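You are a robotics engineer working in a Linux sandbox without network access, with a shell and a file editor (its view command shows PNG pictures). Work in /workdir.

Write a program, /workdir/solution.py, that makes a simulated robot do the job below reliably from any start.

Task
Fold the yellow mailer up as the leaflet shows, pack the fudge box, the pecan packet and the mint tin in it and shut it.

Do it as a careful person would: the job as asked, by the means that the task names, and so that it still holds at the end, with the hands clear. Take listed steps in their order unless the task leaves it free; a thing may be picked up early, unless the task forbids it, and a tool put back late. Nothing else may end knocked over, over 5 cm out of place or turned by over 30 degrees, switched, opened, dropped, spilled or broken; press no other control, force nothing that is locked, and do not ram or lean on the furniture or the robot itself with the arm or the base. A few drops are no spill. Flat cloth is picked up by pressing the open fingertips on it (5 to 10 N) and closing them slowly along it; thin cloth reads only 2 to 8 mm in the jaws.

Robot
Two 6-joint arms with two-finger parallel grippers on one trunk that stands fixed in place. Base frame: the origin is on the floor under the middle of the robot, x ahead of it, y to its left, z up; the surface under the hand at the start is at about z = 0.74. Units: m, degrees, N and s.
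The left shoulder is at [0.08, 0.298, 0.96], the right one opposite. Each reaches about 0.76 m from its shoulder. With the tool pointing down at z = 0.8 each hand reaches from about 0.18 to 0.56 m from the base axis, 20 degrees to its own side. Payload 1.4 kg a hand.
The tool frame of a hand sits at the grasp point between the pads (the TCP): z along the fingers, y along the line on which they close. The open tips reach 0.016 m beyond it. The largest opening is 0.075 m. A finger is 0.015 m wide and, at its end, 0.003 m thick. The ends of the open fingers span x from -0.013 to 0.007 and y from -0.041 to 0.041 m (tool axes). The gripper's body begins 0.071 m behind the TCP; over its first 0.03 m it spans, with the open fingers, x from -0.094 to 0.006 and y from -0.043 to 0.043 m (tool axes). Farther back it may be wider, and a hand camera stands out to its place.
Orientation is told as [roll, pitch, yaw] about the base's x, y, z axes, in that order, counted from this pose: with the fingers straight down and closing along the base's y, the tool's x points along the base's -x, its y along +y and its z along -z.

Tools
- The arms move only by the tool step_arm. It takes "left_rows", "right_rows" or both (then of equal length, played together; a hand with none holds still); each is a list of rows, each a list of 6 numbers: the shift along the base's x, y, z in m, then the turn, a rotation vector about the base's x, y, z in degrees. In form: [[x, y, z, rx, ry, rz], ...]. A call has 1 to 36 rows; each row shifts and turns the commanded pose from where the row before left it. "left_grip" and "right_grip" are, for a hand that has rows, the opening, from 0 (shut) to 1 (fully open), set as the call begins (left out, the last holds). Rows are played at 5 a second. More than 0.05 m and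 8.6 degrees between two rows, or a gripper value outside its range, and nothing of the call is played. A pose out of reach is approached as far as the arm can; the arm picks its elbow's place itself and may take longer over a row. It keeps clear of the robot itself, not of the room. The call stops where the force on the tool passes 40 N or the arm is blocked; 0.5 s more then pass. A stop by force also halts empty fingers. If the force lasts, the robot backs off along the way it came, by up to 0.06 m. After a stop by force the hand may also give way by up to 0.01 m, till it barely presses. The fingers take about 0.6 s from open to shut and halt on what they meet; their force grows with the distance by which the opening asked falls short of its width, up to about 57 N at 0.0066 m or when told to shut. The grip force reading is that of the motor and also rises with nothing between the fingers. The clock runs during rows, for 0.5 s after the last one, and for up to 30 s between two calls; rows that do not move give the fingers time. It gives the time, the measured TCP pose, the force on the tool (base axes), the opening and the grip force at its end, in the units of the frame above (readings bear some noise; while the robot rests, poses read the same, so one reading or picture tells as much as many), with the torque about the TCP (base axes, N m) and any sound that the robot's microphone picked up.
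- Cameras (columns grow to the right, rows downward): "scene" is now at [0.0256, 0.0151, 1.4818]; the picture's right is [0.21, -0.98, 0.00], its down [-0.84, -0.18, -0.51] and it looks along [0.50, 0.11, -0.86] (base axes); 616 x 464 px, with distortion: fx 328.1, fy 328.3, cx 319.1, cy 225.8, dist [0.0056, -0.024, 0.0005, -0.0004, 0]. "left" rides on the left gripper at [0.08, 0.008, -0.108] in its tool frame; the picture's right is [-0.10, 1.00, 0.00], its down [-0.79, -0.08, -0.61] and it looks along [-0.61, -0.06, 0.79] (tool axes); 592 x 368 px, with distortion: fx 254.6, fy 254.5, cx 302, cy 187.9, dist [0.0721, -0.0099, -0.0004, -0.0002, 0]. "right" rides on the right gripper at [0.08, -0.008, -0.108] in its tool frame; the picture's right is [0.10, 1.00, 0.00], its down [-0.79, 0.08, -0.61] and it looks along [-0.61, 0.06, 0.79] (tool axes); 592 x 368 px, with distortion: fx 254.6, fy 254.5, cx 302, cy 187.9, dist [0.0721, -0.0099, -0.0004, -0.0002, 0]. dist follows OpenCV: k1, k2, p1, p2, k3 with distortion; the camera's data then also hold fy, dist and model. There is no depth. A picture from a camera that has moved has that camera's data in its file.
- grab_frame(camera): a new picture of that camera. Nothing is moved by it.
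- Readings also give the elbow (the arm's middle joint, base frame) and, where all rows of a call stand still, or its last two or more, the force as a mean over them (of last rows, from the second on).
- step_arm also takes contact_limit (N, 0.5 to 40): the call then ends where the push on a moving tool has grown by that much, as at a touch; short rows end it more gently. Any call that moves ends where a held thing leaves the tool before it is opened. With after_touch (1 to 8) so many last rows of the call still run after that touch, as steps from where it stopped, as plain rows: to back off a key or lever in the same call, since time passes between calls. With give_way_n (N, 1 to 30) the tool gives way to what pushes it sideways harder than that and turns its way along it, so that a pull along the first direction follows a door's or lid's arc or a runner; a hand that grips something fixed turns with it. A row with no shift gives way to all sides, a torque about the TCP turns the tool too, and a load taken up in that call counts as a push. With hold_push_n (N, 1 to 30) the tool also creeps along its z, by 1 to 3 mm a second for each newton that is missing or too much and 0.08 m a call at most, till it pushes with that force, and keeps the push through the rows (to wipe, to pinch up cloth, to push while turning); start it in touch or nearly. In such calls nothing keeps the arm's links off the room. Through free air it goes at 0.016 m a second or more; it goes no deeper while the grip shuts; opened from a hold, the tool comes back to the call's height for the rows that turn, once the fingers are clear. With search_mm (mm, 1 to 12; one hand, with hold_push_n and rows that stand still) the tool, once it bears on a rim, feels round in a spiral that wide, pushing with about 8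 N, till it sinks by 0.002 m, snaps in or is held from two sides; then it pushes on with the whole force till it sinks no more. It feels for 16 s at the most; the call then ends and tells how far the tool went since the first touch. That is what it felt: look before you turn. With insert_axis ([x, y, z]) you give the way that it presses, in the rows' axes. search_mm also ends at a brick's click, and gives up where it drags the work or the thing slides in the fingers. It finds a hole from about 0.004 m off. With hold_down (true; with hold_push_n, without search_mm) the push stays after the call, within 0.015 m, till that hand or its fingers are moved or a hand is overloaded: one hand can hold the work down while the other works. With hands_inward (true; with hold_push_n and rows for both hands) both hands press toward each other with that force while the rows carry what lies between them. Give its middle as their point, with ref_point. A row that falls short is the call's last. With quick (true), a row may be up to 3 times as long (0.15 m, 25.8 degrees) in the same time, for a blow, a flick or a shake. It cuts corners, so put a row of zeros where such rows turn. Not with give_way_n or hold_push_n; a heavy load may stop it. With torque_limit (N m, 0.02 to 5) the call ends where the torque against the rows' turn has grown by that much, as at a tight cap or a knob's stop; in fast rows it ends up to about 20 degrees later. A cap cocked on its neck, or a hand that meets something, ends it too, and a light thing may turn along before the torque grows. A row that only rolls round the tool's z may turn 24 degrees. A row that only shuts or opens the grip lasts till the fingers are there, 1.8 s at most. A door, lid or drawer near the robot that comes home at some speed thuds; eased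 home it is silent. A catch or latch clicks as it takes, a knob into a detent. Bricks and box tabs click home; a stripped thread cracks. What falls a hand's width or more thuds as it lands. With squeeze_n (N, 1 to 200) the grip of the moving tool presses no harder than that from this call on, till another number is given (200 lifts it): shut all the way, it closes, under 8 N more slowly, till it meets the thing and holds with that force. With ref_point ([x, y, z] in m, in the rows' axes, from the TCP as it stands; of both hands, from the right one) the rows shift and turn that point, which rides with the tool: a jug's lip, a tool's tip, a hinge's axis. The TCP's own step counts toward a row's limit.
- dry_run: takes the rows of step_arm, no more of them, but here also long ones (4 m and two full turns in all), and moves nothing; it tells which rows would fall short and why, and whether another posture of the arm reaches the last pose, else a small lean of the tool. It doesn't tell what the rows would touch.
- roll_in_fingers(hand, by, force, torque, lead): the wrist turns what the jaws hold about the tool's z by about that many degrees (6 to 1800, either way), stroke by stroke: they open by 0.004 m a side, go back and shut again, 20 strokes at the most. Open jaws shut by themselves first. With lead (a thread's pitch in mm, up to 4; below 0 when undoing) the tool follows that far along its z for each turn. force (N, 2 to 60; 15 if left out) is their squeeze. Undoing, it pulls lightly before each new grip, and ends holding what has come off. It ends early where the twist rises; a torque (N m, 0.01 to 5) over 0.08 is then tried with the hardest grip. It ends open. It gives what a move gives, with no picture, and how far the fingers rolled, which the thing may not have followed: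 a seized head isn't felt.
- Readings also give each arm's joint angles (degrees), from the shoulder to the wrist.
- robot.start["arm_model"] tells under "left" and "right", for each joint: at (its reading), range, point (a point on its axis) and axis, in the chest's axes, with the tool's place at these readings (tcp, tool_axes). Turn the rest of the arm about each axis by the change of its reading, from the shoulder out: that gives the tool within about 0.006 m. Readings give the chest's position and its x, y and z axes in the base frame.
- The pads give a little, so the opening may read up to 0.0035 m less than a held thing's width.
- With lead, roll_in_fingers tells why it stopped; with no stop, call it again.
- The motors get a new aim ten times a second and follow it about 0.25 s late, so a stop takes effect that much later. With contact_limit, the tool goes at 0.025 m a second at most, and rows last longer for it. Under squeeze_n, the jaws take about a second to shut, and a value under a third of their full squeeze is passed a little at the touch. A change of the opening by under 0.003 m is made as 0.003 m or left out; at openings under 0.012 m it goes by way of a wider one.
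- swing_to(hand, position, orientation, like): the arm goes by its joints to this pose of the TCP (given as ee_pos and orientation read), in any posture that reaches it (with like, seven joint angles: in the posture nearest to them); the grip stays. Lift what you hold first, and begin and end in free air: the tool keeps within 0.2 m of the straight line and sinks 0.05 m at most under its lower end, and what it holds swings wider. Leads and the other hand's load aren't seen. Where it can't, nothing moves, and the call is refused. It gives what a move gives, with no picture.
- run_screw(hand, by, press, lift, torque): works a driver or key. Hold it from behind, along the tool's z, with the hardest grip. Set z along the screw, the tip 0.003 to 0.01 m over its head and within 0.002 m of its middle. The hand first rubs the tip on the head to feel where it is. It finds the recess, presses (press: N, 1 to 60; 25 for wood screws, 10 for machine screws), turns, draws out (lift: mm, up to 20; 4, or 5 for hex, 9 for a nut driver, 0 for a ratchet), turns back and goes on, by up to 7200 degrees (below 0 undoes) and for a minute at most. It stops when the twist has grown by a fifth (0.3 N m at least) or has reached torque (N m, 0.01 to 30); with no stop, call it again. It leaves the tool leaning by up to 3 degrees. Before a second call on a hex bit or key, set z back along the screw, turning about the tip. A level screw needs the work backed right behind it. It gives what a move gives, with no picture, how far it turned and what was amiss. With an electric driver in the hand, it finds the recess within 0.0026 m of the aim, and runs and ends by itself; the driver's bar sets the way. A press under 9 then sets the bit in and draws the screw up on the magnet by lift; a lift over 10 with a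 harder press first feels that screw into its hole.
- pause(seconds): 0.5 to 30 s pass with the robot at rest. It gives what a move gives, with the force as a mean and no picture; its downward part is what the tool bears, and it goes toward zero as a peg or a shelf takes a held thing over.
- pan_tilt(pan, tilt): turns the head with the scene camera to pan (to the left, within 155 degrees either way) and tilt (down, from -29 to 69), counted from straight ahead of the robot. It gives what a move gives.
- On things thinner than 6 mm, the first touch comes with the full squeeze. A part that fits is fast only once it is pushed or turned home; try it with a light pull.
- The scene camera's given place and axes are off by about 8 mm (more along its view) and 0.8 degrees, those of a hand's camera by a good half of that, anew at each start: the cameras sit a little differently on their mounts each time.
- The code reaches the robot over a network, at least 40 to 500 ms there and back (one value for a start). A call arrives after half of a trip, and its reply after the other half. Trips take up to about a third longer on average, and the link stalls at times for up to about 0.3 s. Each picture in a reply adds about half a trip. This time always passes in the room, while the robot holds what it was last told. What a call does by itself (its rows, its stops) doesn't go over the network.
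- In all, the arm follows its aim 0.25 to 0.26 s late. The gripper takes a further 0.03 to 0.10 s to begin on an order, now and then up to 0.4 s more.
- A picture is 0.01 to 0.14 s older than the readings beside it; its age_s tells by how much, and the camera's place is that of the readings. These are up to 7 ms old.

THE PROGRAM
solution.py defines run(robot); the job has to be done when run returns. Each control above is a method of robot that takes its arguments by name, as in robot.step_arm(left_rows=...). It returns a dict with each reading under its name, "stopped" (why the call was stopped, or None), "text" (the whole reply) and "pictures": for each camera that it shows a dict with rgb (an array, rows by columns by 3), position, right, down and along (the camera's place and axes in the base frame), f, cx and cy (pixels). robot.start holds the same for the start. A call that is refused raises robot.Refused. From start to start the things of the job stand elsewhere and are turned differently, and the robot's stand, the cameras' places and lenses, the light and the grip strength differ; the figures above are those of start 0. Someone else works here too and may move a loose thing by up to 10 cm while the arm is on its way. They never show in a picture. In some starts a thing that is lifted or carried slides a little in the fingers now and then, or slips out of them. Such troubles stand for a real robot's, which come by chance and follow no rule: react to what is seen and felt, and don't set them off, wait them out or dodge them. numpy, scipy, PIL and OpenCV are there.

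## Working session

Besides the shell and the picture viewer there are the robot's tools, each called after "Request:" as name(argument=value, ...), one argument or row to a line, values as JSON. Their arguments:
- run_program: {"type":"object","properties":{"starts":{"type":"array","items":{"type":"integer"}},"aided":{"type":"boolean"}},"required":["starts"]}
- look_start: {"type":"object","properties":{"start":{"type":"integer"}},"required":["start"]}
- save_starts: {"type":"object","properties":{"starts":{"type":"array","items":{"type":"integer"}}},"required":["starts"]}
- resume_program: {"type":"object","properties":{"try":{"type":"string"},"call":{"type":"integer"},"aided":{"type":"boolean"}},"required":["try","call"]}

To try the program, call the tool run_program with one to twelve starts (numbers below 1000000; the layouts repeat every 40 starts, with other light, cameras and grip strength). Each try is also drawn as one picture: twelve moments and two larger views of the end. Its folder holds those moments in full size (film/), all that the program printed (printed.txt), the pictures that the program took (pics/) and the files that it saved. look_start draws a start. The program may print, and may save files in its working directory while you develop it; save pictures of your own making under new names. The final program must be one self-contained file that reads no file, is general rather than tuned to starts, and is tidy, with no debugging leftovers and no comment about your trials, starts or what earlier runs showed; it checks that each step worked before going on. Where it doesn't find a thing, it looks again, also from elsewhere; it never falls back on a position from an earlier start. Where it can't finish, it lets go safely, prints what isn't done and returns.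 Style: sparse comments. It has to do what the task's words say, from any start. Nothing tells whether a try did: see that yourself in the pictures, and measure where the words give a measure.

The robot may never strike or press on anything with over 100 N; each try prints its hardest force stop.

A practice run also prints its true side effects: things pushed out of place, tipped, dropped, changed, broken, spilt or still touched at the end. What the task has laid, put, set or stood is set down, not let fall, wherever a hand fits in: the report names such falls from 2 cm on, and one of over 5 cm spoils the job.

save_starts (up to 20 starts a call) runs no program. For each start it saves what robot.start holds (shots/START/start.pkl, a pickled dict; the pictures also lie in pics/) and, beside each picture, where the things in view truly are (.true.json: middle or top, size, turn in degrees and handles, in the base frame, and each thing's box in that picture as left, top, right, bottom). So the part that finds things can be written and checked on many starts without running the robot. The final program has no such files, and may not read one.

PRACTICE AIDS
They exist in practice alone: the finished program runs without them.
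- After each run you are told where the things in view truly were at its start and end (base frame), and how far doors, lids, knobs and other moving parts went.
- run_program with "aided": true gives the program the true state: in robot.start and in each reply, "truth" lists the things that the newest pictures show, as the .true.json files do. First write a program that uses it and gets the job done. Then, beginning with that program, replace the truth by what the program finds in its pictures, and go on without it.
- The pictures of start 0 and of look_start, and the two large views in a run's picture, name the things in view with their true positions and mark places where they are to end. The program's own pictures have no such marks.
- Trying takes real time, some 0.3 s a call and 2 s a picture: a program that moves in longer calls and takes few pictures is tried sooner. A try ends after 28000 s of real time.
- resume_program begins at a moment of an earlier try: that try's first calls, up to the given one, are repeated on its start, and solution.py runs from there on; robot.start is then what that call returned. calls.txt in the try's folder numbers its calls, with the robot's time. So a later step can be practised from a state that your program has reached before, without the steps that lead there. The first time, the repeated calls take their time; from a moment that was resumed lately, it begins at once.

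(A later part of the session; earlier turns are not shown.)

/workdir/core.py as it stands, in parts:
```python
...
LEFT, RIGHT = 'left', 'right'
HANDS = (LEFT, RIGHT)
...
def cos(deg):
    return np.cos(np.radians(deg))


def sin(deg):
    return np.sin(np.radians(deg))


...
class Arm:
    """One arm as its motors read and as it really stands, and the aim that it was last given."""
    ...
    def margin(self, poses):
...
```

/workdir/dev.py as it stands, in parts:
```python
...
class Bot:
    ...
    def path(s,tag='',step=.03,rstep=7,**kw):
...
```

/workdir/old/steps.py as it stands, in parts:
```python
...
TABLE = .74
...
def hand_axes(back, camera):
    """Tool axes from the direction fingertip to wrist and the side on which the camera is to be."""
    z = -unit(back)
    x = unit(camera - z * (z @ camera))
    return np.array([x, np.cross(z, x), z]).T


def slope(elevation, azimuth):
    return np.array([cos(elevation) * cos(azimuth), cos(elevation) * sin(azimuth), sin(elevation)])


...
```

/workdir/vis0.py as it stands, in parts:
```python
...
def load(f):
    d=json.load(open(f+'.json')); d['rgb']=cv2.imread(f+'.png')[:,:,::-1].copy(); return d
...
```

```bash
cd /workdir; cat see.py; cat sight.py; cat geo.py; cat fake.py; cat dev.py; cat tmp/lidreach.py
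```

```text
from core import *
from scipy.ndimage import map_coordinates

TABLE = .74
MM = .001
HALF = 1.35
FINGER = (0, .01, .002), (.05, .052, .02), (.075, .105, .035), (.095, .105, .04)


def mirrored(half):
    return half + [(-x, y) for x, y in half[::-1]]


def make_panels():
    """Each panel's parent, a point and the direction of its crease, and its outline, in mm on the flat blank."""
    panels = {
        'base': (None, (0, 0), X, mirrored([(93.4, -54), (93.4, 54)])),
        'front': ('base', (0, -54), -X, mirrored([(4, -108.6), (9, -112.5), (11, -119), (90, -119), (90, -54)])),
        'back': ('base', (0, 54), X, mirrored([(90, 54), (90, 119)])),
        'lid': ('back', (0, 119), X, mirrored([(82, 119), (82, 223.7)])),
        'flap': ('lid', (0, 223.7), X, mirrored([(77, 223.7), (77, 264), (74.6, 273), (68, 279.4), (59, 281.8)]))}
    ear = [(90, 57), (136, 57), (138.3, 60), (138.3, 104), (116, 117), (90, 117.5)]
    wing = [(82, 121), (95, 124), (110, 134), (125, 150), (137.7, 168), (137.7, 199), (82, 216.5)]
    for side, s in SIGN.items():
        for name, parent, outline in (
                ('front ear', 'front', [(x, -y) for x, y in ear]), ('back ear', 'back', ear), ('wing', 'lid', wing),
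                ('wall', 'base', [(93.4, -55.4), (158.3, -55.4), (158.3, 55.4), (93.4, 55.4)]),
                ('rim', side + ' wall', [(158.3, -50.8), (165.1, -50.8), (165.1, 50.8), (158.3, 50.8)]),
                ('liner', side + ' rim', [(165.1, -50.8), (228, -49.5), (228, 49.5), (165.1, 50.8)])):
            panels[f'{side} {name}'] = parent, (s * outline[0][0], 0), -s * Y, [(s * x, y) for x, y in outline]
    for name, (parent, point, axis, outline) in panels.items():
        order = 1 if cv2.contourArea(np.float32(outline), True) > 0 else -1
        panels[name] = parent, np.r_[point, 0.], axis, np.c_[outline[::order], np.zeros(len(outline))]
    return panels


PANELS = make_panels()


def fold(angles):
    """Each panel's axes and origin in the mailer's frame."""
    frames = {'base': (np.eye(3), HALF * Z)}
    for name, (parent, point, axis, _) in PANELS.items():
        if parent:
            (R, t), bend = frames[parent], turn(axis, angles.get(name, 0))
            frames[name] = R @ bend, t + R @ (point - bend @ point)
    return frames


def border(outline, step=4):
    """Points along an outline, with the outward directions."""
    points, normals = [], []
    for a, b in zip(outline, np.roll(outline, -1, 0)):
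        n = max(1, int(np.linalg.norm(b - a) / step))
        points += [a + (b - a) * (k + .5) / n for k in range(n)]
        normals += [np.cross(unit(b - a), Z)] * n
    return np.array(points), np.array(normals)


BORDERS = {name: border(panel[3]) for name, panel in PANELS.items()}


def least_squares(residuals, x, rounds=3):
    for _ in range(rounds):
        r = residuals(x)
        J = np.array([residuals(x + 1e-5 * e) - r for e in np.eye(len(x))]).T / 1e-5
        w = (1 + r ** 2 / 4) ** -.5
        x = x - np.linalg.lstsq(J * w[:, None], r * w, rcond=None)[0]
    return x


class View:
    """A picture with its camera."""

    def __init__(self, picture):
        self.rgb = picture['rgb']
        self.p = np.array(picture['position'], float)
        self.R = Rotation.from_matrix(np.array([picture[k] for k in ('right', 'down', 'along')]).T).as_matrix()
        self.told = self.p, self.R
        self.K = np.array([[picture['f'], 0, picture['cx']], [0, picture.get('fy', picture['f']), picture['cy']], [0, 0, 1.]])
        self.dist = np.array(picture.get('dist', [0] * 5), float)
        r, g, b = np.moveaxis(self.rgb.astype(np.float32), 2, 0)
        self.yellow = np.minimum(r, 1.4 * g) - b
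        self.share = self.yellow / (np.maximum(r, g) + 12)
        self.hidden = np.zeros(r.shape, np.uint8)

    def project(self, points):
        c = (points - self.p) @ self.R
        x, y = np.moveaxis(c[..., :2] / np.maximum(c[..., 2:], .001), -1, 0)
        k1, k2, p1, p2, k3 = self.dist
        r = np.minimum(x * x + y * y, 3)
        gain = 1 + r * (k1 + r * (k2 + r * k3))
        bent = np.stack([x * gain + 2 * p1 * x * y + p2 * (r + 2 * x * x), y * gain + 2 * p2 * x * y + p1 * (r + 2 * y * y)], -1)
        return np.clip(bent * np.diag(self.K)[:2] + self.K[:2, 2], -3000, 3000)

    def on_plane(self, pixels, z):
        flat = cv2.undistortPoints(np.array(pixels, float).reshape(-1, 1, 2), self.K, self.dist).reshape(-1, 2)
        rays = np.c_[flat, np.ones(len(flat))] @ self.R.T
        return self.p + rays * (z - self.p[2]) / rays[:, 2:]

    def sample(self, image, pixels, outside=0):
        return map_coordinates(image, [pixels[..., 1], pixels[..., 0]], order=1, cval=outside, output=np.float32)

    def clear(self, pixels):
        return self.sample(self.hidden, pixels, 1) == 0

    def hide_hand(self, tip, R, width, margin=8):
        mask = np.zeros_like(self.hidden)
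        parts = [[(x, y, -up) for up in (.078, .11) for x in (-.105, .006) for y in (-.055, .055)]]
        for s in (-1, 1):
            parts.append([point for up, back, thick in FINGER for point in ((.005, s * width / 2, -up), (.005, s * (width / 2 + thick), -up), (-back, s * width / 2, -up))])
        for part in parts:
            cv2.fillConvexPoly(mask, cv2.convexHull(np.int32(self.project(tip + np.array(part) @ R.T))), 1)
        self.hidden |= cv2.dilate(mask, np.ones((2 * margin + 1,) * 2))

    def apex(self, near):
        """Where a fingertip ends in front of the card, close to that pixel."""
        u, v = np.meshgrid(near[0] + np.arange(-30, 30, .25), near[1] + np.arange(-26, 26, .25))
        yellow = self.sample(self.yellow, np.stack([u, v], -1))
        card = self.sample(self.share, np.stack([u, v], -1)) > .45
        if card.mean() < .5:
            return None
        level = cv2.blur(yellow * card, (41, 41)) / (cv2.blur(np.float32(card), (41, 41)) + 1e-6)
        labels = cv2.connectedComponents(np.uint8(yellow <= np.maximum(.55 * level, 15)))[1]
        finger = labels == np.bincount(labels[-1][labels[-1] > 0], minlength=2)[1:].argmax() + 1
        if not finger.any():
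            return None
        top = v[finger].min()
        end, stem = finger & (v < top + 1.5), finger & (abs(v - top - 6) < .5)
        if top < v.min() + 2 or not stem.any() or np.ptp(u[stem]) > 14 or abs(u[stem].mean() - u[end].mean()) > 4:
            return None
        return np.array([u[end].mean(), top])


def flat_shape(yaw, cell=4, size=300):
    image = np.zeros((2 * size // cell + 1,) * 2, np.float32)
    for panel in PANELS.values():
        cv2.fillPoly(image, [np.int32((panel[3] @ turn(Z, yaw).T + size)[:, :2] / cell * 16)], 1, shift=4)
    return image


def find_blank(view, middle, reach, yaws, cell=4):
    """The place and turn at which the flat blank covers the yellow best, and the share of it that is seen yellow."""
    span = MM * cell * np.arange(-((reach + 300) // cell), (reach + 300) // cell + 1)
    x, y = np.meshgrid(middle[0] + span, middle[1] + span)
    pixels = view.project(np.stack([x, y, np.full(x.shape, TABLE + .0027)], -1))
    evidence = np.float32(np.where(view.sample(view.share, pixels) > .42, 1, -.4) * view.clear(pixels))
    best = -np.inf,
    for yaw in yaws:
        shape = flat_shape(yaw, cell)
        _, score, _, (i, j) = cv2.minMaxLoc(cv2.matchTemplate(evidence, shape, cv2.TM_CCORR))
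        best = max(best, (score / shape.sum(), x[0, i + 300 // cell], y[j + 300 // cell, 0], yaw))
    return np.array([best[1], best[2], TABLE]), best[3], best[0]


def flat_outline():
    shape = flat_shape(0, 1)
    points, normals = map(np.concatenate, zip(*BORDERS.values()))
    outside = [shape[tuple(np.int32(np.round(points + d * normals + 300))[:, 1::-1].T)] == 0 for d in (2, 4, 6)]
    free = np.all(outside, 0)
    return points[free] + 2 * HALF * Z, normals[free]


OUTLINE = flat_outline()


def match_outline(view, points, normals, reach):
    """For points of the card's outline: the nearby edge of the yellow, its direction, and which were found."""
    pixels = view.project(points)
    along = view.project(points + MM * np.cross(Z, normals)) - pixels
    scale = np.linalg.norm(along, axis=1) + 1e-9
    across = along[:, ::-1] * [1, -1] / scale[:, None]
    across *= np.sign(((view.project(points + MM * normals) - pixels) * across).sum(1))[:, None]
    steps = np.arange(-reach - 3, reach + 3.1, .5)
    line = pixels[:, None] + across[:, None] * steps[:, None]
    yellow, share = view.sample(view.yellow, line), view.sample(view.share, line)
    rows = np.arange(len(points))[:, None]
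    window = (yellow[:, 4:-8] - yellow[:, 8:-4]).argmax(1)[:, None] + np.arange(1, 12)
    slope = yellow[rows, window]
    offset = steps[window[:, 0]] + .5 * np.clip((slope - slope[:, -1:]) / (slope[:, :1] - slope[:, -1:] + .001), 0, 1).sum(1) - .25
    found = (share[rows, window][:, 0] > .45) & (share[rows, window][:, -1] < .3) & view.clear(line[rows, window]).all(1) & view.clear(pixels)
    return pixels + across * offset[:, None], across * np.sqrt(np.minimum(scale, 1))[:, None], found


def place_camera(view, t, R):
    """Moves the camera to where it sees the flat blank as pictured; tells how much of the outline fits."""
    points, normals = t + MM * OUTLINE[0] @ R.T, OUTLINE[1] @ R.T
    p, axes, x = view.p, view.R, np.zeros(6)

    def residuals(x):
        view.p, view.R = p + .02 * x[:3], rotation(.05 * x[3:]) @ axes
        return np.r_[((view.project(points[found]) - edge[found]) * across[found]).sum(1) / max(.5, reach / 4), x]
    for reach in (20, 20, 12, 8, 4, 3):
        edge, across, found = match_outline(view, points, normals, reach)
        x = least_squares(residuals, x)
        misfit = residuals(x)[:-6]
    return int((abs(misfit) < 2.5).sum())
from see import *


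def hand_axes(back, camera):
    """Tool axes from the direction fingertip to wrist and the side on which the camera is to be."""
    z = -unit(back)
    x = unit(camera - z * (z @ camera))
    return np.array([x, np.cross(z, x), z]).T


def slope(elevation, azimuth):
    return np.array([cos(elevation) * cos(azimuth), cos(elevation) * sin(azimuth), sin(elevation)])


class Sight(Body):
    """Keeps the mailer's frame (t, R), and fits the arms and cameras to pictures of the flat blank."""

    def __init__(self, robot):
        super().__init__(robot)
        self.start = {key: robot.start[key] for key in ('arm_model', 'chest axes', 'chest position')}
        self.error = {h: np.zeros(18) for h in HANDS}
        self.shots, self.layings, self.scene_error = [], [], (np.zeros(3), np.eye(3))

    def mount(self, hand, error):
        """A hand camera's place and axes, seen from the fingertips."""
        s = -SIGN[hand]
        along = unit([-.609, -.06 * s, .791])
        right = unit(np.cross([-.787, -.078 * s, -.612], along))
        return [.08, .0078 * s, -.1083] - TIP + error[12:15], rotation(error[15:]) @ np.array([right, np.cross(along, right), along]).T

    def look(self, camera):
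        view = View(self.call('grab_frame', camera=camera)['pictures'][camera])
        if camera == 'scene':
            view.p, view.R = view.p + self.scene_error[0], self.scene_error[1] @ view.R
            return view
        arm = self.arm[camera]
        place, axes = self.mount(camera, np.zeros(18))
        view.q = arm.read.solve(view.p - view.R @ axes.T @ place, view.R @ axes.T, arm.joints(self.reply), .1)[0]
        view.tip, view.tool = arm.place(view.q)
        place, axes = self.mount(camera, self.error[camera])
        view.p, view.R = view.tip + view.tool @ place, view.tool @ axes
        return view

    def away(self, *hands):
        self.play({h: self.swing(h, np.array([.25, -SIGN[h] * .45, 1.]), turn(Y, -20) @ DOWN) for h in hands or HANDS})

    def vantage(self, hand, target, back, camera, distance):
        """A pose from which the hand's camera sees the target past the fingertips."""
        R = hand_axes(back, camera)
        tip = target - distance * R @ unit([-.082, 0, .124])
        return tip, R

    def shoot(self, hand):
        view, width = self.look(hand), self.reply[hand + '_grip_width']
        corners = [np.array([.0065, s * (width / 2 + .001), 0]) for s in ((-1, 1) if width > .01 else (0,))]
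        tips = [(corner, view.apex(view.project(view.tip + view.tool @ corner))) for corner in corners]
        view.hide_hand(view.tip, view.tool, width)
        t, yaw, _ = find_blank(view, self.t, 48, self.yaw() + np.arange(-8, 9, 2))
        R = turn(Z, yaw)
        if place_camera(view, t, R) < 80:
            return False
        self.shots.append(dict(hand=hand, q=view.q, laying=len(self.layings) - 1, p=R.T @ (view.p - t), R=R.T @ view.R,
                               lens=(view.K, view.dist), tips=[tip for tip in tips if tip[1] is not None]))
        self.adjust()
        return True

    def yaw(self):
        return np.degrees(np.arctan2(self.R[1, 0], self.R[0, 0]))

    def adjust(self):
        spread = np.r_[[.035] * 6, [.003] * 3, [.009] * 3, [.007] * 3, [.008] * 3]
        lens = View.__new__(View)

        def unpack(x):
            errors = dict(zip(HANDS, x[:36].reshape(2, 18) * spread))
            return errors, [(t + [.02 * a, .02 * b, 0], turn(Z, yaw + 3 * c)) for (t, yaw), (a, b, c) in zip(self.layings, x[36:].reshape(-1, 3))]

        def residuals(x):
            errors, layings = unpack(x)
            chains, parts = {h: Chain(self.start, h, errors[h][:12]) for h in HANDS}, [x / 1.5]
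            for shot in self.shots:
                tip, tool = chains[shot['hand']].forward(shot['q'])[:2]
                t, R = layings[shot['laying']]
                (lens.p, lens.R), (lens.K, lens.dist) = self.mount(shot['hand'], errors[shot['hand']]), shot['lens']
                seen = R @ shot['R'] @ lens.R.T
                parts += [(t + R @ shot['p'] - seen @ lens.p - tip) / .002, rotvec(seen @ tool.T) / .008]
                parts += [(lens.project(corner) - pixel) / .7 for corner, pixel in shot['tips']]
            return np.concatenate(parts)
        self.error, layings = unpack(least_squares(residuals, np.zeros(36 + 3 * len(self.layings)), 5))
        self.t, self.R = layings[-1]
        for h in HANDS:
            self.arm[h].real = Chain(self.start, h, self.error[h][:12])

    def survey(self, poses):
        """Finds the flat blank from above, then fits both arms and all cameras to it."""
        self.away()
        scene = self.look('scene')
        self.t, yaw, share = find_blank(scene, (.42, 0), 320, range(0, 360, 4))
        if share < .7:
            raise Trouble('the flat mailer is not in sight')
        self.R = turn(Z, yaw)
        self.layings.append((self.t, yaw))
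        for hand in HANDS:
            s = -SIGN[hand]
            for elevation, azimuth, camera, distance in poses:
                for pull in (0, .04, .08, .12):
                    target = self.t + self.R @ [0, .02, 0] + pull * unit((self.arm[hand].real.points[0] - self.t) * [1, 1, 0])
                    try:
                        self.play({hand: self.swing(hand, *self.vantage(hand, target, slope(elevation, s * azimuth), slope(0, s * camera), distance))}, 3, **{hand + '_grip': 1})
                    except OutOfReach:
                        continue
                    self.shoot(hand)
                    break
            self.away(hand)
        place_camera(scene, self.t, self.R)
        self.scene_error = scene.p - scene.told[0], scene.R @ scene.told[1].T
import numpy as np, pickle, cv2
from kin import *
from model import PAN, frames
TIP=np.array([-0.002,0,0.016])
def sdf(P,tip,R,w=0):
    t=(P-tip)@R+TIP; x,y,u=t[...,0],np.abs(t[...,1]),.016-t[...,2]
    xs=-np.interp(u,[0,.055,.072],[.010,.055,.105]); th=np.interp(u,[0,.03,.05,.075,.095],[.002,.0095,.018,.035,.04])
    m=np.maximum
    f=m(m(m(x-.004,(xs-x)*.78),m((y-w/2-th)*.93,w/2-y)),m(-u,u-.095))
    b=m(m(m(x-.006,-.1-x),y-.048),m(.085-u,u-.125))
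    c=m(np.hypot(x+.044,y)-.035,m(.11-u,u-.24))
    cam=np.sqrt((x-.083)**2+y**2+(u-.128)**2)-.022
    st=m(np.hypot(y,u-.128)-.006,m(-x,x-.083))
    return np.minimum.reduce([f,b,c,cam,st])
def cloud(w=0):
    g=np.stack(np.meshgrid(np.arange(-.11,.11,.004),np.arange(-.084,.085,.004),np.arange(-.228,.017,.004),indexing='ij'),-1).reshape(-1,3)
    d=sdf(g,TIP,np.eye(3),w); return g[(d<=0.0005)&(d>-.004)]-TIP
_C={}
def pts(tip,R,w=0):
    if w not in _C: _C[w]=cloud(w)
    return tip+_C[w]@R.T
def _grid(poly):
    lo,hi=poly.min(0),poly.max(0); o=[]
    for x in np.arange(lo[0]+.001,hi[0],.004):
        for y in np.arange(lo[1]+.001,hi[1],.004):
            if cv2.pointPolygonTest((poly*1e3).astype(np.float32),(x*1e3,y*1e3),False)>=0: o.append((x,y,0))
    for a,b in zip(poly,np.roll(poly,-1,0)):
        n=int(np.linalg.norm(b-a)/.002)+1; o+=[(*(a+(b-a)*k/n),0) for k in range(n)]
    return np.array(o)
G={n:_grid(p['poly']) for n,p in PAN.items()}
def clear(ang,tip,R,w=0,names=None):
    F=frames(ang,t=np.array([0,0,.00135])); return {n:sdf(G[n]@F[n][0].T+F[n][1],tip,R,w).min()*1e3-1.35 for n in names or PAN}
def hand(el,az,c=(0,-1,0),s=1):
    e,a=np.radians([el,az]); m=np.array([s,1,1]); z=-np.array([np.cos(e)*np.cos(a),np.cos(e)*np.sin(a),np.sin(e)])*m
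    x=np.array(c,float)*m; x-=z*(x@z); x/=np.linalg.norm(x); return np.array([x,np.cross(z,x),z]).T
st=pickle.load(open('/workdir/shots/0/start.pkl','rb')); KK={1:Kin(st,'right'),-1:Kin(st,'left')}
RM=np.array([[0,1,0],[-1,0,0],[0,0,1.]])
def reach(tip,R,s=1,M=(.38,0,.74)):
    K=KK[s]; Rb=RM@R; p=RM@tip+M-Rb@TIP; best=None
    for q0 in (np.radians([0,40,80,40,90,0]),np.radians([-s*10,40,60,40,90+s*40,0]),np.radians([-s*10,40,60,40,90-s*40,0])):
        q,e=K.ik(p,Rb,q0)
        if e<1e-4: return np.degrees(np.minimum(q-K.lim[:,0],K.lim[:,1]-q).min()),np.degrees(q).round()
    return -99,None
import pickle,numpy as np
from dev import *
class Fake:
    fake=True
    class Refused(Exception): pass
    def __init__(s,start=0):
        s.start=pickle.load(open(f'/workdir/shots/{start}/start.pkl','rb')); s.last=dict(s.start)
        s.K={h:Kin(s.start,h) for h in H}; s.q={h:s.K[h].q0.copy() for h in H}
        s.c={h:list(s.K[h].fk(s.q[h])) for h in H}; s.t=0
    def rep(s):
        r=dict(s.last); r['stopped']=None; r['text']=''; r['time']=s.t
        for h in H:
            p,R=s.K[h].fk(s.q[h]); r[h+'_ee_pos']=list(p); r[h+'_orientation']=list(R2ori(R))
            a=np.zeros(7); a[J]=np.degrees(s.q[h]); r[h+'_joint angles']=list(a)
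        s.last=r; return r
    def step_arm(s,**k):
        for h in H:
            if h+'_grip' in k: s.last[h+'_grip_width']=.075*k[h+'_grip']; s.last[h+'_gripper_force']=5
            for row in k.get(h+'_rows',[]):
                s.c[h]=[s.c[h][0]+row[:3],Rot.from_rotvec(row[3:],degrees=True).as_matrix()@s.c[h][1]]
                s.q[h]=s.K[h].ik(*s.c[h],s.q[h])[0]
        s.t+=.5+.2*max(len(k.get(h+'_rows',[])) for h in H)
        return s.rep()
    def grab_frame(s,camera): return dict(pictures={camera:s.start['pictures'][camera]},text='')
    def pause(s,seconds): s.t+=seconds; return s.rep()
if __name__=='__main__':
    import runpy,os,sys
    os.chdir('/workdir/tmp'); f=Fake(int(sys.argv[1]) if len(sys.argv)>1 else 0); runpy.run_path('/workdir/solution.py')['run'](f); print('ok t',f.t)
import numpy as np, time, json, pickle, os
from scipy.spatial.transform import Rotation as Rot
np.set_printoptions(precision=4,suppress=True,linewidth=200)
R0=np.diag([-1.,1,-1])
H=('left','right')
def ori2R(o): return Rot.from_euler('xyz',o,degrees=True).as_matrix()@R0
def R2ori(R): return Rot.from_matrix(R@R0).as_euler('xyz',degrees=True)
def rv(R): return Rot.from_matrix(R).as_rotvec(degrees=True)
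def rot(axis,deg): return Rot.from_rotvec(np.array(axis,float)/np.linalg.norm(axis)*np.radians(deg)).as_matrix()
X,Y,Z=np.eye(3)
TIP=np.array([-0.002,0,0.016])
SH={'front wall':'F','back wall':'B','left front ear':'lfe','right front ear':'rfe','left back ear':'lbe','right back ear':'rbe','left outer wall':'lo','left wall top':'lt','left inner wall':'li','right outer wall':'ro','right wall top':'rt','right inner wall':'ri','lid':'L','left lid wing':'lw','right lid wing':'rw','tuck flap':'T'}
def tsum(r):
    s=''
    T={t['name']:t for t in r.get('truth',[])}
    m=T.get('yellow mailer')
    if m: s+=f"M{m['centre']} y{m['yaw']:.0f} t{m['tilt']} "
    if m:
        c=np.array(m['centre']); Rm=rot(Z,m['yaw'])
        for side,sg in (('left',-1),('right',1)):
            for w,e in (('back',1),('front',-1)):
                t=T.get(f'yellow mailer {side} {w} ear')
                if t and f'yellow mailer {w} wall' not in T:
                    a=Rm.T@t['axis']*-sg*e; T[f'yellow mailer {w} wall']=dict(now=np.degrees(np.arctan2(a[2],e*a[1])))
            t=T.get(f'yellow mailer {side} inner wall'); o=T.get(f'yellow mailer {side} outer wall')
            if t and o and f'yellow mailer {side} wall top' not in T:
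                d=Rm.T@(np.array(t['centre'])-t['pivot']); T[f'yellow mailer {side} wall top']=dict(now=(np.degrees(np.arctan2(d[2],sg*d[0]))-t['now']-o['now']+90)%360-90)
    for n,k in SH.items():
        t=T.get('yellow mailer '+n)
        if t and abs(t['now'])>=1: s+=f"{k}={t['now']:.{1 if k[1:] in ('o','t','i') and t['now']>60 else 0}f} "
    return s
from kin import *
def readlog(d):
    import glob
    f=open(glob.glob(f'/workdir/runs/{d}*/log.pkl')[0],'rb'); o=[]
    while True:
        try: o.append(pickle.load(f))
        except EOFError: return o
class Bot:
    def __init__(s,robot,resume=None):
        s.r=robot; s.last=robot.start; s.n=0
        s.cmd={h:s.pose(h) for h in H}
        s.log=open('log.pkl','wb')
        if resume:
            for e in readlog(resume[0]):
                if e['n']<=resume[1]: s.cmd=e['cmd']; s.K=e['K']; s.n=e['n']; s.last=e['r']; pickle.dump(e,s.log)
            s.n=resume[1]
        else: s.K={h:Kin(robot.start,h) for h in H}; s.rec(None)
    def rec(s,args):
        pickle.dump(dict(n=s.n,cmd=s.cmd,K=s.K,args=args,r={k:v for k,v in s.last.items() if k!='pictures'}),s.log); s.log.flush()
    def q(s,h): return np.radians(np.array(s.last[h+'_joint angles'])[J])
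    def pose(s,h): return [np.array(s.last[h+'_ee_pos']),ori2R(s.last[h+'_orientation'])]
    def tip(s,h,t=TIP):
        p,R=s.pose(h); return p+R@t
    def ctip(s,h,t=TIP):
        p,R=s.cmd[h]; return p+R@t
    def show(s,tag,hs=H):
        r=s.last
        o=f"[{s.n}] {tag} "
        for h in hs:
            o+=f"{h[0]}tip{np.round(s.tip(h)*1000,1)} d{np.round((s.ctip(h)-s.tip(h))*1000,1)} F{r[h+'_force']} "
        ex=[l for l in r['text'].split('\n') if not l.startswith(('time','left_','right_','chest','head','left joints','right joints'))]
        print(o,'|',tsum(r),'|',' '.join(ex)[:130])
    def path(s,tag='',step=.03,rstep=7,**kw):
        # kw[h]=list of (tip,R) waypoints
        hs=[h for h in H if h in kw]
        W={h:kw.pop(h) for h in hs}
        for h in hs:
            if isinstance(W[h],tuple): W[h]=[W[h]]
        rows={h:[] for h in hs}
        cur={h:[s.ctip(h),s.cmd[h][1]] for h in hs}
        poses={h:[] for h in hs}
        for i in range(max(len(W[h]) for h in hs)):
            n=1;tg={}
            for h in hs:
                p,R=W[h][min(i,len(W[h])-1)]
                p=cur[h][0] if p is None else np.array(p,float); R=cur[h][1] if R is None else R
                tg[h]=(p,R)
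                n=max(n,int(np.ceil(np.linalg.norm(p-cur[h][0])/step)),int(np.ceil(np.linalg.norm(rv(R@cur[h][1].T))/rstep)))
            for h in hs:
                p,R=tg[h]; w=rv(R@cur[h][1].T)
                for k in range(1,n+1):
                    Rk=Rot.from_rotvec(w*k/n,degrees=True).as_matrix()@cur[h][1]
                    poses[h].append((cur[h][0]+(p-cur[h][0])*k/n-Rk@TIP,Rk))
                cur[h]=[p,R]
        N=len(poses[hs[0]])
        for h in hs:
            q=s.q(h)
            for p,R in poses[h]:
                q,e=s.K[h].ik(p,R,q)
                if e>1e-3: raise RuntimeError(f'unreachable {tag} {h} {p} {np.degrees(q)}')
        for a in range(0,N,36):
            args=dict(kw); prev={h:[s.cmd[h]]+poses[h][a:a+36] for h in hs}
            for h in hs:
                rr=[]
                for p,R in poses[h][a:a+36]:
                    rr.append([float(x) for x in list(p-s.cmd[h][0])+list(rv(R@s.cmd[h][1].T))]); s.cmd[h]=[p,R]
                args[h+'_rows']=rr
            s.last=s.r.step_arm(**args); s.n+=1
            if s.last['stopped']:
                import re
                k=int(re.search(r'row (\d+)',s.last['stopped']).group(1))
                for h in hs:
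                    (p0,Ra),(p1,Rb)=prev[h][k-1],prev[h][k]; d=p1-p0
                    if d@d>1e-10:
                        u=(s.pose(h)[0]-p0)@d/(d@d); s.cmd[h]=[p0+u*d,Rot.from_rotvec(rv(Rb@Ra.T)*np.clip(u,0,1),degrees=True).as_matrix()@Ra]
                    else: s.cmd[h]=[p0,Ra]
                s.rec(args); break
            s.rec(args)
        s.show(tag,hs)
        return s.last
    def settle(s,h,p,R=None,it=2,tag='settle'):
        for i in range(it):
            e=np.array(p)-s.tip(h)
            Rc=s.cmd[h][1]
            if R is not None: Rc=R@s.pose(h)[1].T@Rc
            if np.linalg.norm(e)<.001: break
            s.path(tag,**{h:(s.ctip(h)+e,Rc)})
    def pic(s,c):
        r=s.r.grab_frame(camera=c); s.n+=1
        if 'truth' in r: print(f'[{s.n}] pic',c,tsum(r))
        return r['pictures'][c]
    def pause(s,t):
        s.last=s.r.pause(seconds=t); s.n+=1; s.rec('pause'); s.show('pause',())
import sys; sys.path.insert(0,'/workdir')
from dbg import *
from steps import *
import geo
st=pickle.load(open('shots/0/start.pkl','rb'))
A={h:Arm(st,h) for h in HANDS}
print(np.degrees(A[LEFT].real.low),np.degrees(A[LEFT].real.high))
def low(tip,R,w=0): return (geo.pts(tip,R,w)[:,2].min()-TABLE)*1e3
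def grip(panel,point,out,along,lean,camera,angles,M):
    R,t=fold(angles)[panel]
    return within(laid(*M),(MM*(t+R@point),hand_axes(R@(out*cos(lean)+along*sin(lean)),-camera*R@along)))
for x in (.40,.43):
  for lean in (40,55,65,75,85):
    for cam in (1,-1):
        P=[grip('flap',np.array([60,250,0]),Y,X,lean,cam,dict(back=88,lid=32,flap=f),(x,0,0)) for f in range(0,121,10)]
        print('flap',x,lean,cam,[int(A[RIGHT].margin(P[:k])) for k in (1,7,10,11,12,13)],[int(low(*P[k])) for k in (9,10,11,12)])
for x in (.37,.40):
  for lean in (40,50,60):
    for cam in (1,-1):
        S=[(w,0) for w in range(0,101,10)]+[(100,l) for l in (10,20,30,40,50)]
        P=[grip('right wing',np.array([120,186,0]),X,Y,lean,cam,{'back':88,'lid':l,'right wing':w},(x,0,0)) for w,l in S]
        print('wing',x,lean,cam,[int(A[RIGHT].margin(P[:k])) for k in (1,6,11,14,15,16)],[int(low(*P[k])) for k in (13,14,15)])
```

```bash
cd /workdir; ls runs/065_start0 runs/065_start0/film; tail -30 runs/065_start0/printed.txt; cat shots/0/pics/*scene*.true.json | head -c 6000
```

```text
runs/065_start0:
calls.txt
film
film.png
log.pkl
p246_scene.pkl
pics
printed.txt
solution.py

runs/065_start0/film:
00_472s.png
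01_472s.png
02_499s.png
03_499s.png
04_499s.png
05_527s.png
06_527s.png
07_528s.png
08_528s.png
09_528s.png
10_528s.png
11_528s.png
[232] low r[79 -7 23] e[7 -5 -4] F[-2 1 1] w44.1/0  | M[0.397, -0.001, 0.741] y-90 t0 F=87 B=88 lfe=90 rfe=90 lbe=90 rbe=90 lo=89.6 lt=88.9 li=91.5 ro=89.9 rt=98.9 ri=50 
[233] squeezed r[86 -5 25] e[0 -7 -6] F[3 1 3] w17.9/19  | M[0.399, 0.001, 0.742] y-89 t0 F=87 B=88 lfe=90 rfe=90 lbe=90 rbe=90 lo=90.1 lt=88.9 li=91.5 ro=90.4 rt=73.8 ri=96.9 
[234] p r[90 -7 23] e[-4 -5 -4] F[3 1 13] w10.1/20  | M[0.399, 0.001, 0.741] y-89 t0 F=87 B=88 lfe=90 rfe=90 lbe=90 rbe=90 lo=89.8 lt=88.9 li=91.5 ro=90.4 rt=71.6 ri=108.5 
  <235> heard: click, click
[235] eased r[91 -20 9] e[-5 8 10] F[0 2 4] w12.5/1  | M[0.398, 0.001, 0.741] y-90 t0 F=86 B=89 lfe=90 rfe=90 lbe=90 rbe=90 lo=89.8 lt=89.0 li=91.5 ro=89.9 rt=80.0 ri=100.3 
[236] eased r[93 -21 9] e[-7 9 10] F[0 3 5] w15.2/0  | M[0.398, 0.001, 0.741] y-90 t0 F=86 B=89 lfe=90 rfe=90 lbe=90 rbe=90 lo=89.8 lt=89.0 li=91.5 ro=89.7 rt=80.0 ri=100.2 
[238] up r[87 -17 113] e[1 -5 -3] F[0 1 0] w30.0/0  | M[0.398, 0.001, 0.742] y-90 t0 F=89 B=89 lfe=90 rfe=90 lbe=90 rbe=90 lo=89.8 lt=89.0 li=91.4 ro=89.6 rt=80.1 ri=99.1 L=-1 
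[240] seated r[91 -24 69] e[-3 4 1] F[1 0 19] w0.0/41  | M[0.398, 0.001, 0.741] y-90 t0 F=89 B=89 lfe=90 rfe=90 lbe=90 rbe=90 lo=89.7 lt=89.0 li=91.4 ro=90.4 rt=87.2 ri=92.4 L=-1 
[246] end  | M[0.398, 0.001, 0.741] y-90 t0 F=89 lfe=90 lt=87.9 
{"time_s": 0.0, "things": [{"name": "yellow mailer", "centre": [0.4, 0.108, 0.741], "size": [0.186, 0.108, 0.003], "yaw": -89.0, "tilt": 0, "foot_top_z": [0.74, 0.743], "box": [270, 222, 344, 272]}, {"name": "fudge box", "centre": [0.301, 0.407, 0.749], "size": [0.085, 0.048, 0.018], "yaw": -158.0, "tilt": 0, "foot_top_z": [0.74, 0.758], "box": [172, 239, 195, 275]}, {"name": "yellow mailer inside", "top": [0.404, 0.108, 0.743], "size": [0.142, 0.081], "yaw": -89.0}, {"name": "pecan packet", "centre": [0.553, 0.327, 0.748], "size": [0.075, 0.05, 0.017], "yaw": -106.0, "tilt": 0, "foot_top_z": [0.74, 0.757], "box": [237, 172, 264, 197]}, {"name": "mint tin", "centre": [0.438, -0.321, 0.748], "size": [0.07, 0.044, 0.017], "yaw": 178.0, "tilt": 0, "foot_top_z": [0.74, 0.757], "box": [473, 250, 494, 280]}, {"name": "yellow mailer right front ear", "centre": [0.317, -0.007, 0.741], "handles": [[0.321, -0.025, 0.741]], "moves": "turns", "axis": [-1.0, -0.02, 0.0], "pivot": [0.314, 0.017, 0.741], "now": -0.0, "shut_open": [90.0, 0.0], "box": [338, 273, 362, 298]}, {"name": "yellow mailer left front ear", "centre": [0.313, 0.22, 0.741], "handles": [[0.317, 0.238, 0.741]], "moves": "turns", "axis": [1.0, 0.02, 0.0], "pivot": [0.312, 0.196, 0.741], "now": -0.0, "shut_open": [90.0, 0.0], "box": [246, 257, 271, 282]}, {"name": "yellow mailer right outer wall", "centre": [0.402, -0.018, 0.741], "moves": "turns", "axis": [-1.0, -0.02, 0.0], "pivot": [0.402, 0.015, 0.741], "now": -0.0, "shut_open": [90.0, 0.0], "box": [344, 235, 373, 279]}, {"name":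 "yellow mailer front wall", "centre": [0.314, 0.106, 0.741], "moves": "turns", "axis": [-0.02, 1.0, 0.0], "pivot": [0.346, 0.107, 0.741], "now": 0.0, "shut_open": [90.0, 0.0], "box": [264, 259, 342, 298]}, {"name": "yellow mailer right wall top", "centre": [0.403, -0.054, 0.741], "moves": "turns", "axis": [-1.0, -0.02, 0.0], "pivot": [0.403, -0.05, 0.741], "now": 0.0, "shut_open": [90.0, 0.0], "box": [370, 252, 375, 277]}, {"name": "yellow mailer left wall top", "centre": [0.398, 0.27, 0.741], "moves": "turns", "axis": [1.0, 0.02, 0.0], "pivot": [0.398, 0.266, 0.741], "now": 0.0, "shut_open": [90.0, 0.0], "box": [243, 219, 257, 253]}, {"name": "yellow mailer right inner wall", "centre": [0.403, -0.089, 0.741], "handles": [[0.404, -0.113, 0.741]], "moves": "turns", "axis": [-1.0, -0.02, 0.0], "pivot": [0.403, -0.057, 0.741], "now": 0.0, "shut_open": [90.0, 0.0], "box": [373, 252, 401, 280]}, {"name": "yellow mailer left inner wall", "centre": [0.397, 0.305, 0.741], "handles": [[0.397, 0.329, 0.741]], "moves": "turns", "axis": [1.0, 0.02, 0.0], "pivot": [0.398, 0.273, 0.741], "now": 0.0, "shut_open": [90.0, 0.0], "box": [220, 216, 254, 253]}, {"name": "yellow mailer left outer wall", "centre": [0.398, 0.234, 0.741], "moves": "turns", "axis": [1.0, 0.02, 0.0], "pivot": [0.399, 0.201, 0.741], "now": -0.0, "shut_open": [90.0, 0.0], "box": [244, 218, 280, 259]}, {"name": "yellow mailer left back ear", "centre": [0.483, 0.223, 0.741], "handles": [[0.479, 0.241, 0.741]], "moves": "turns", "axis": [1.0, 0.02, 0.0], "pivot": [0.486, 0.199, 0.741], "now": 0.0, "shut_open": [90.0, 0.0], "box": [265, 203, 287, 222]}, {"name": "yellow mailer right back ear", "centre": [0.487, -0.004, 0.741], "handles": [[0.484, -0.023, 0.741]], "moves": "turns", "axis": [-1.0, -0.02, 0.0], "pivot": [0.489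, 0.019, 0.741], "now": 0.0, "shut_open": [90.0, 0.0], "box": [352, 221, 358, 235]}]}
```

View /workdir/runs/065_start0/film.png

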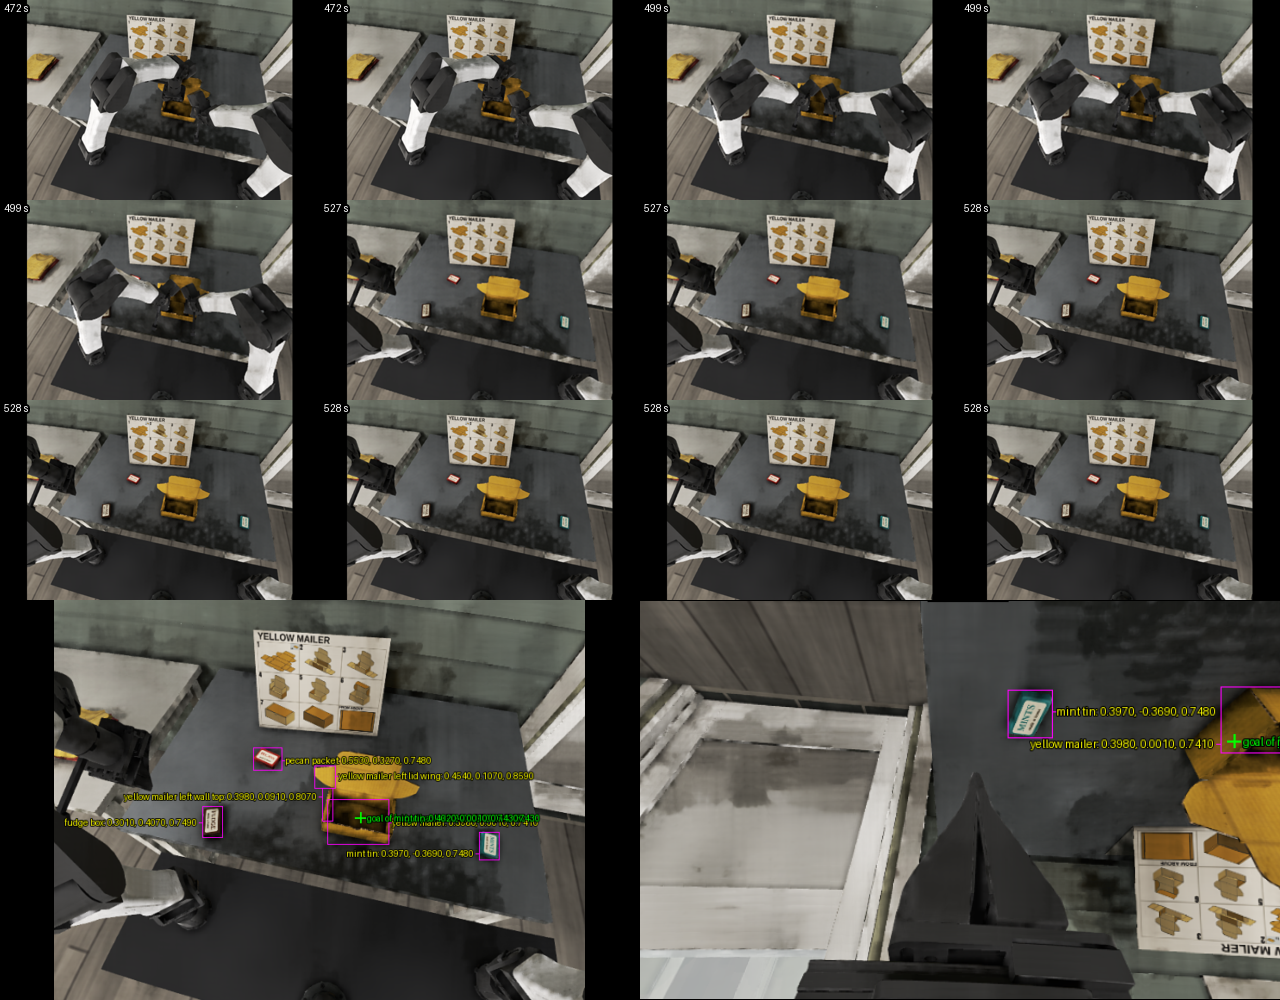

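View /workdir/start0/pics/000_scene.png

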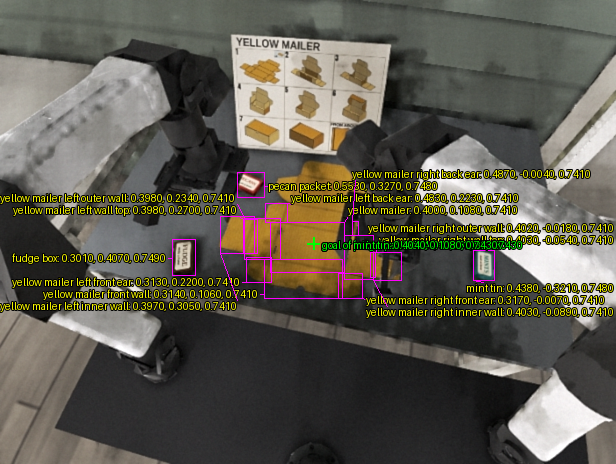

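```bash
cd /workdir; cat > tmp/items.py <<'E'
import sys; sys.path.insert(0,'/workdir')
from dbg import *
from steps import *
import json
def grasp(c,yaw,lean,cam):
    a=cam*slope(0,yaw); back=Z*cos(lean)+a*sin(lean)
    return np.array([c[0],c[1],TABLE+.004+.0065*abs(sin(lean))])-a*.005*np.tan(np.radians(lean)),hand_axes(back,a)
for s in range(40):
    st=pickle.load(open(f'shots/{s}/start.pkl','rb')); A={h:Arm(st,h) for h in HANDS}
    T={}
    for f in glob.glob(f'shots/{s}/pics/*.true.json'):
        for t in json.load(open(f))['things']: T[t['name']]=t
    o=f'{s:2d} '
    for n in ('fudge box','pecan packet','mint tin'):
        if n not in T: o+=' | ?'; continue
        t=T[n]; h=LEFT if t['centre'][1]>0 else RIGHT
        best=None
        for lean in (0,10,20,-15,30,40,-30,50,60):
            for cam in (1,-1):
                p,R=grasp(t['centre'],t['yaw'],lean,cam)
                m=A[h].margin([(p,R),(p-.06*R[:,2],R)])
                if m>4 and best is None: best=(lean,int(m))
        c=np.array(t['centre'])
        o+=f" | {c[0]:.2f},{c[1]:.2f} d{np.hypot(c[0]-.38,c[1]):.2f} {best}"
    print(o, [T[n]['size'] for n in ('fudge box','pecan packet','mint tin') if n in T] if s<2 else '')
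E
python3 tmp/items.py
```

```text
 0  | 0.30,0.41 d0.41 (0, 33) | 0.55,0.33 d0.37 (0, 15) | 0.44,-0.32 d0.33 (0, 35) [[0.085, 0.048, 0.018], [0.075, 0.05, 0.017], [0.07, 0.044, 0.017]]
 1  | 0.48,0.36 d0.37 (0, 32) | 0.35,0.25 d0.25 (0, 46) | 0.36,-0.25 d0.25 (0, 45) [[0.085, 0.048, 0.018], [0.075, 0.05, 0.017], [0.07, 0.044, 0.017]]
 2  | 0.26,0.34 d0.36 (0, 12) | 0.43,0.34 d0.35 (0, 36) | 0.36,-0.33 d0.33 (0, 41) 
 3  | 0.45,0.35 d0.36 (0, 34) | 0.50,0.26 d0.28 (0, 23) | 0.44,-0.38 d0.38 (0, 34) 
 4  | 0.49,0.41 d0.43 (0, 26) | 0.48,0.26 d0.28 (0, 30) | 0.24,-0.21 d0.25 (0, 10) 
 5  | 0.29,0.20 d0.22 (0, 30) | 0.49,0.24 d0.26 (0, 29) | 0.58,-0.30 d0.37 (10, 13) 
 6  | 0.41,0.23 d0.23 (0, 39) | 0.58,0.24 d0.31 (10, 12) | 0.41,-0.38 d0.38 (0, 13) 
 7  | 0.37,0.27 d0.27 (0, 29) | 0.55,0.30 d0.35 (0, 9) | 0.49,-0.36 d0.38 (0, 28) 
 8  | 0.24,0.45 d0.47 (0, 13) | 0.56,0.25 d0.31 (0, 17) | 0.24,-0.26 d0.29 (10, 5) 
 9  | 0.39,0.45 d0.45 (0, 38) | 0.49,0.43 d0.44 (0, 26) | 0.27,-0.33 d0.35 (0, 13) 
10  | 0.64,0.37 d0.45 None | 0.54,0.28 d0.32 (0, 17) | 0.46,-0.33 d0.34 (0, 32) 
11  | 0.25,0.01 d0.13 (10, 4) | 0.23,0.19 d0.24 (0, 7) | 0.20,-0.49 d0.52 None 
12  | 0.39,0.23 d0.23 (0, 41) | 0.51,0.28 d0.31 (0, 27) | 0.41,-0.34 d0.34 (0, 39) 
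13  | 0.47,0.33 d0.34 (0, 29) | 0.59,0.28 d0.35 (0, 12) | 0.45,-0.35 d0.36 (0, 36) 
14  | 0.29,0.32 d0.34 (0, 20) | 0.51,0.13 d0.18 (0, 14) | 0.49,-0.42 d0.43 (0, 17) 
15  | 0.44,0.40 d0.41 (0, 34) | 0.60,0.31 d0.38 None | 0.41,-0.19 d0.19 (0, 37) 
16  | 0.36,0.52 d0.52 (0, 36) | 0.30,0.36 d0.36 (0, 6) | 0.47,-0.20 d0.22 (0, 32) 
17  | 0.29,0.40 d0.41 (0, 29) | 0.48,0.46 d0.47 (0, 24) | 0.34,-0.25 d0.26 (0, 44) 
18  | 0.38,0.44 d0.44 (0, 40) | 0.55,0.35 d0.38 (10, 32) | 0.40,-0.34 d0.35 (0, 43) 
19  | 0.41,0.37 d0.37 (0, 41) | 0.34,0.26 d0.26 (0, 44) | 0.40,-0.38 d0.38 (0, 41) 
20  | 0.41,0.48 d0.48 (0, 32) | 0.28,0.36 d0.38 (0, 11) | 0.38,-0.24 d0.24 (0, 44) 
21  | 0.41,0.41 d0.41 (0, 28) | 0.61,0.30 d0.38 (20, 15) | 0.50,-0.31 d0.33 (0, 4) 
22  | 0.35,0.49 d0.49 (0, 41) | 0.47,0.37 d0.38 (0, 28) | 0.27,-0.12 d0.16 (0, 22) 
23  | 0.31,0.37 d0.37 (0, 34) | 0.57,0.28 d0.34 (10, 20) | 0.41,-0.32 d0.32 (0, 40) 
24  | 0.47,0.29 d0.31 (0, 32) | 0.61,0.17 d0.29 None | 0.42,-0.29 d0.29 (0, 38) 
25  | 0.58,0.35 d0.40 (0, 10) | 0.71,0.11 d0.35 None | 0.70,-0.29 d0.44 (60, 18) 
26  | 0.36,0.38 d0.38 (0, 46) | 0.60,0.28 d0.36 (20, 35) | 0.53,-0.31 d0.34 (0, 18) 
27  | 0.39,0.16 d0.16 (0, 8) | 0.60,0.14 d0.26 (20, 19) | 0.29,-0.34 d0.35 (0, 25) 
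28  | 0.41,0.36 d0.36 (0, 29) | 0.52,0.40 d0.43 (0, 14) | 0.58,-0.21 d0.29 (10, 13) 
29  | 0.52,0.06 d0.15 (10, 20) | 0.36,0.13 d0.13 (0, 29) | 0.51,-0.32 d0.34 (0, 21) 
30  | 0.45,0.15 d0.17 (0, 29) | 0.26,0.24 d0.27 (0, 11) | 0.35,-0.37 d0.37 (0, 45) 
31  | 0.39,0.36 d0.37 (0, 43) | 0.53,0.25 d0.29 (0, 15) | 0.29,-0.43 d0.44 (0, 29) 
32  | 0.26,0.37 d0.39 (0, 14) | 0.26,0.21 d0.25 (0, 17) | 0.23,-0.30 d0.34 (-30, 5) 
33  | 0.31,0.32 d0.33 (0, 31) | 0.53,0.14 d0.20 (0, 15) | 0.34,-0.32 d0.32 (0, 40) 
34  | 0.29,0.29 d0.30 (0, 21) | 0.57,0.19 d0.27 (10, 7) | 0.36,-0.34 d0.34 (0, 45) 
35  | 0.64,0.26 d0.37 (40, 7) | 0.55,0.29 d0.33 (0, 22) | 0.58,-0.12 d0.23 (20, 29) 
36  | 0.38,0.33 d0.33 (0, 44) | 0.33,0.17 d0.18 (0, 34) | 0.31,-0.34 d0.35 (0, 20) 
37  | 0.31,0.22 d0.23 (0, 34) | 0.46,0.27 d0.28 (0, 11) | 0.28,-0.33 d0.34 (0, 19) 
38  | 0.29,0.33 d0.35 (0, 22) | 0.43,0.23 d0.23 (0, 35) | 0.28,-0.39 d0.40 (0, 23) 
39  | 0.30,0.30 d0.32 (0, 26) | 0.19,0.21 d0.28 None | 0.26,-0.20 d0.24 (0, 18) 
```

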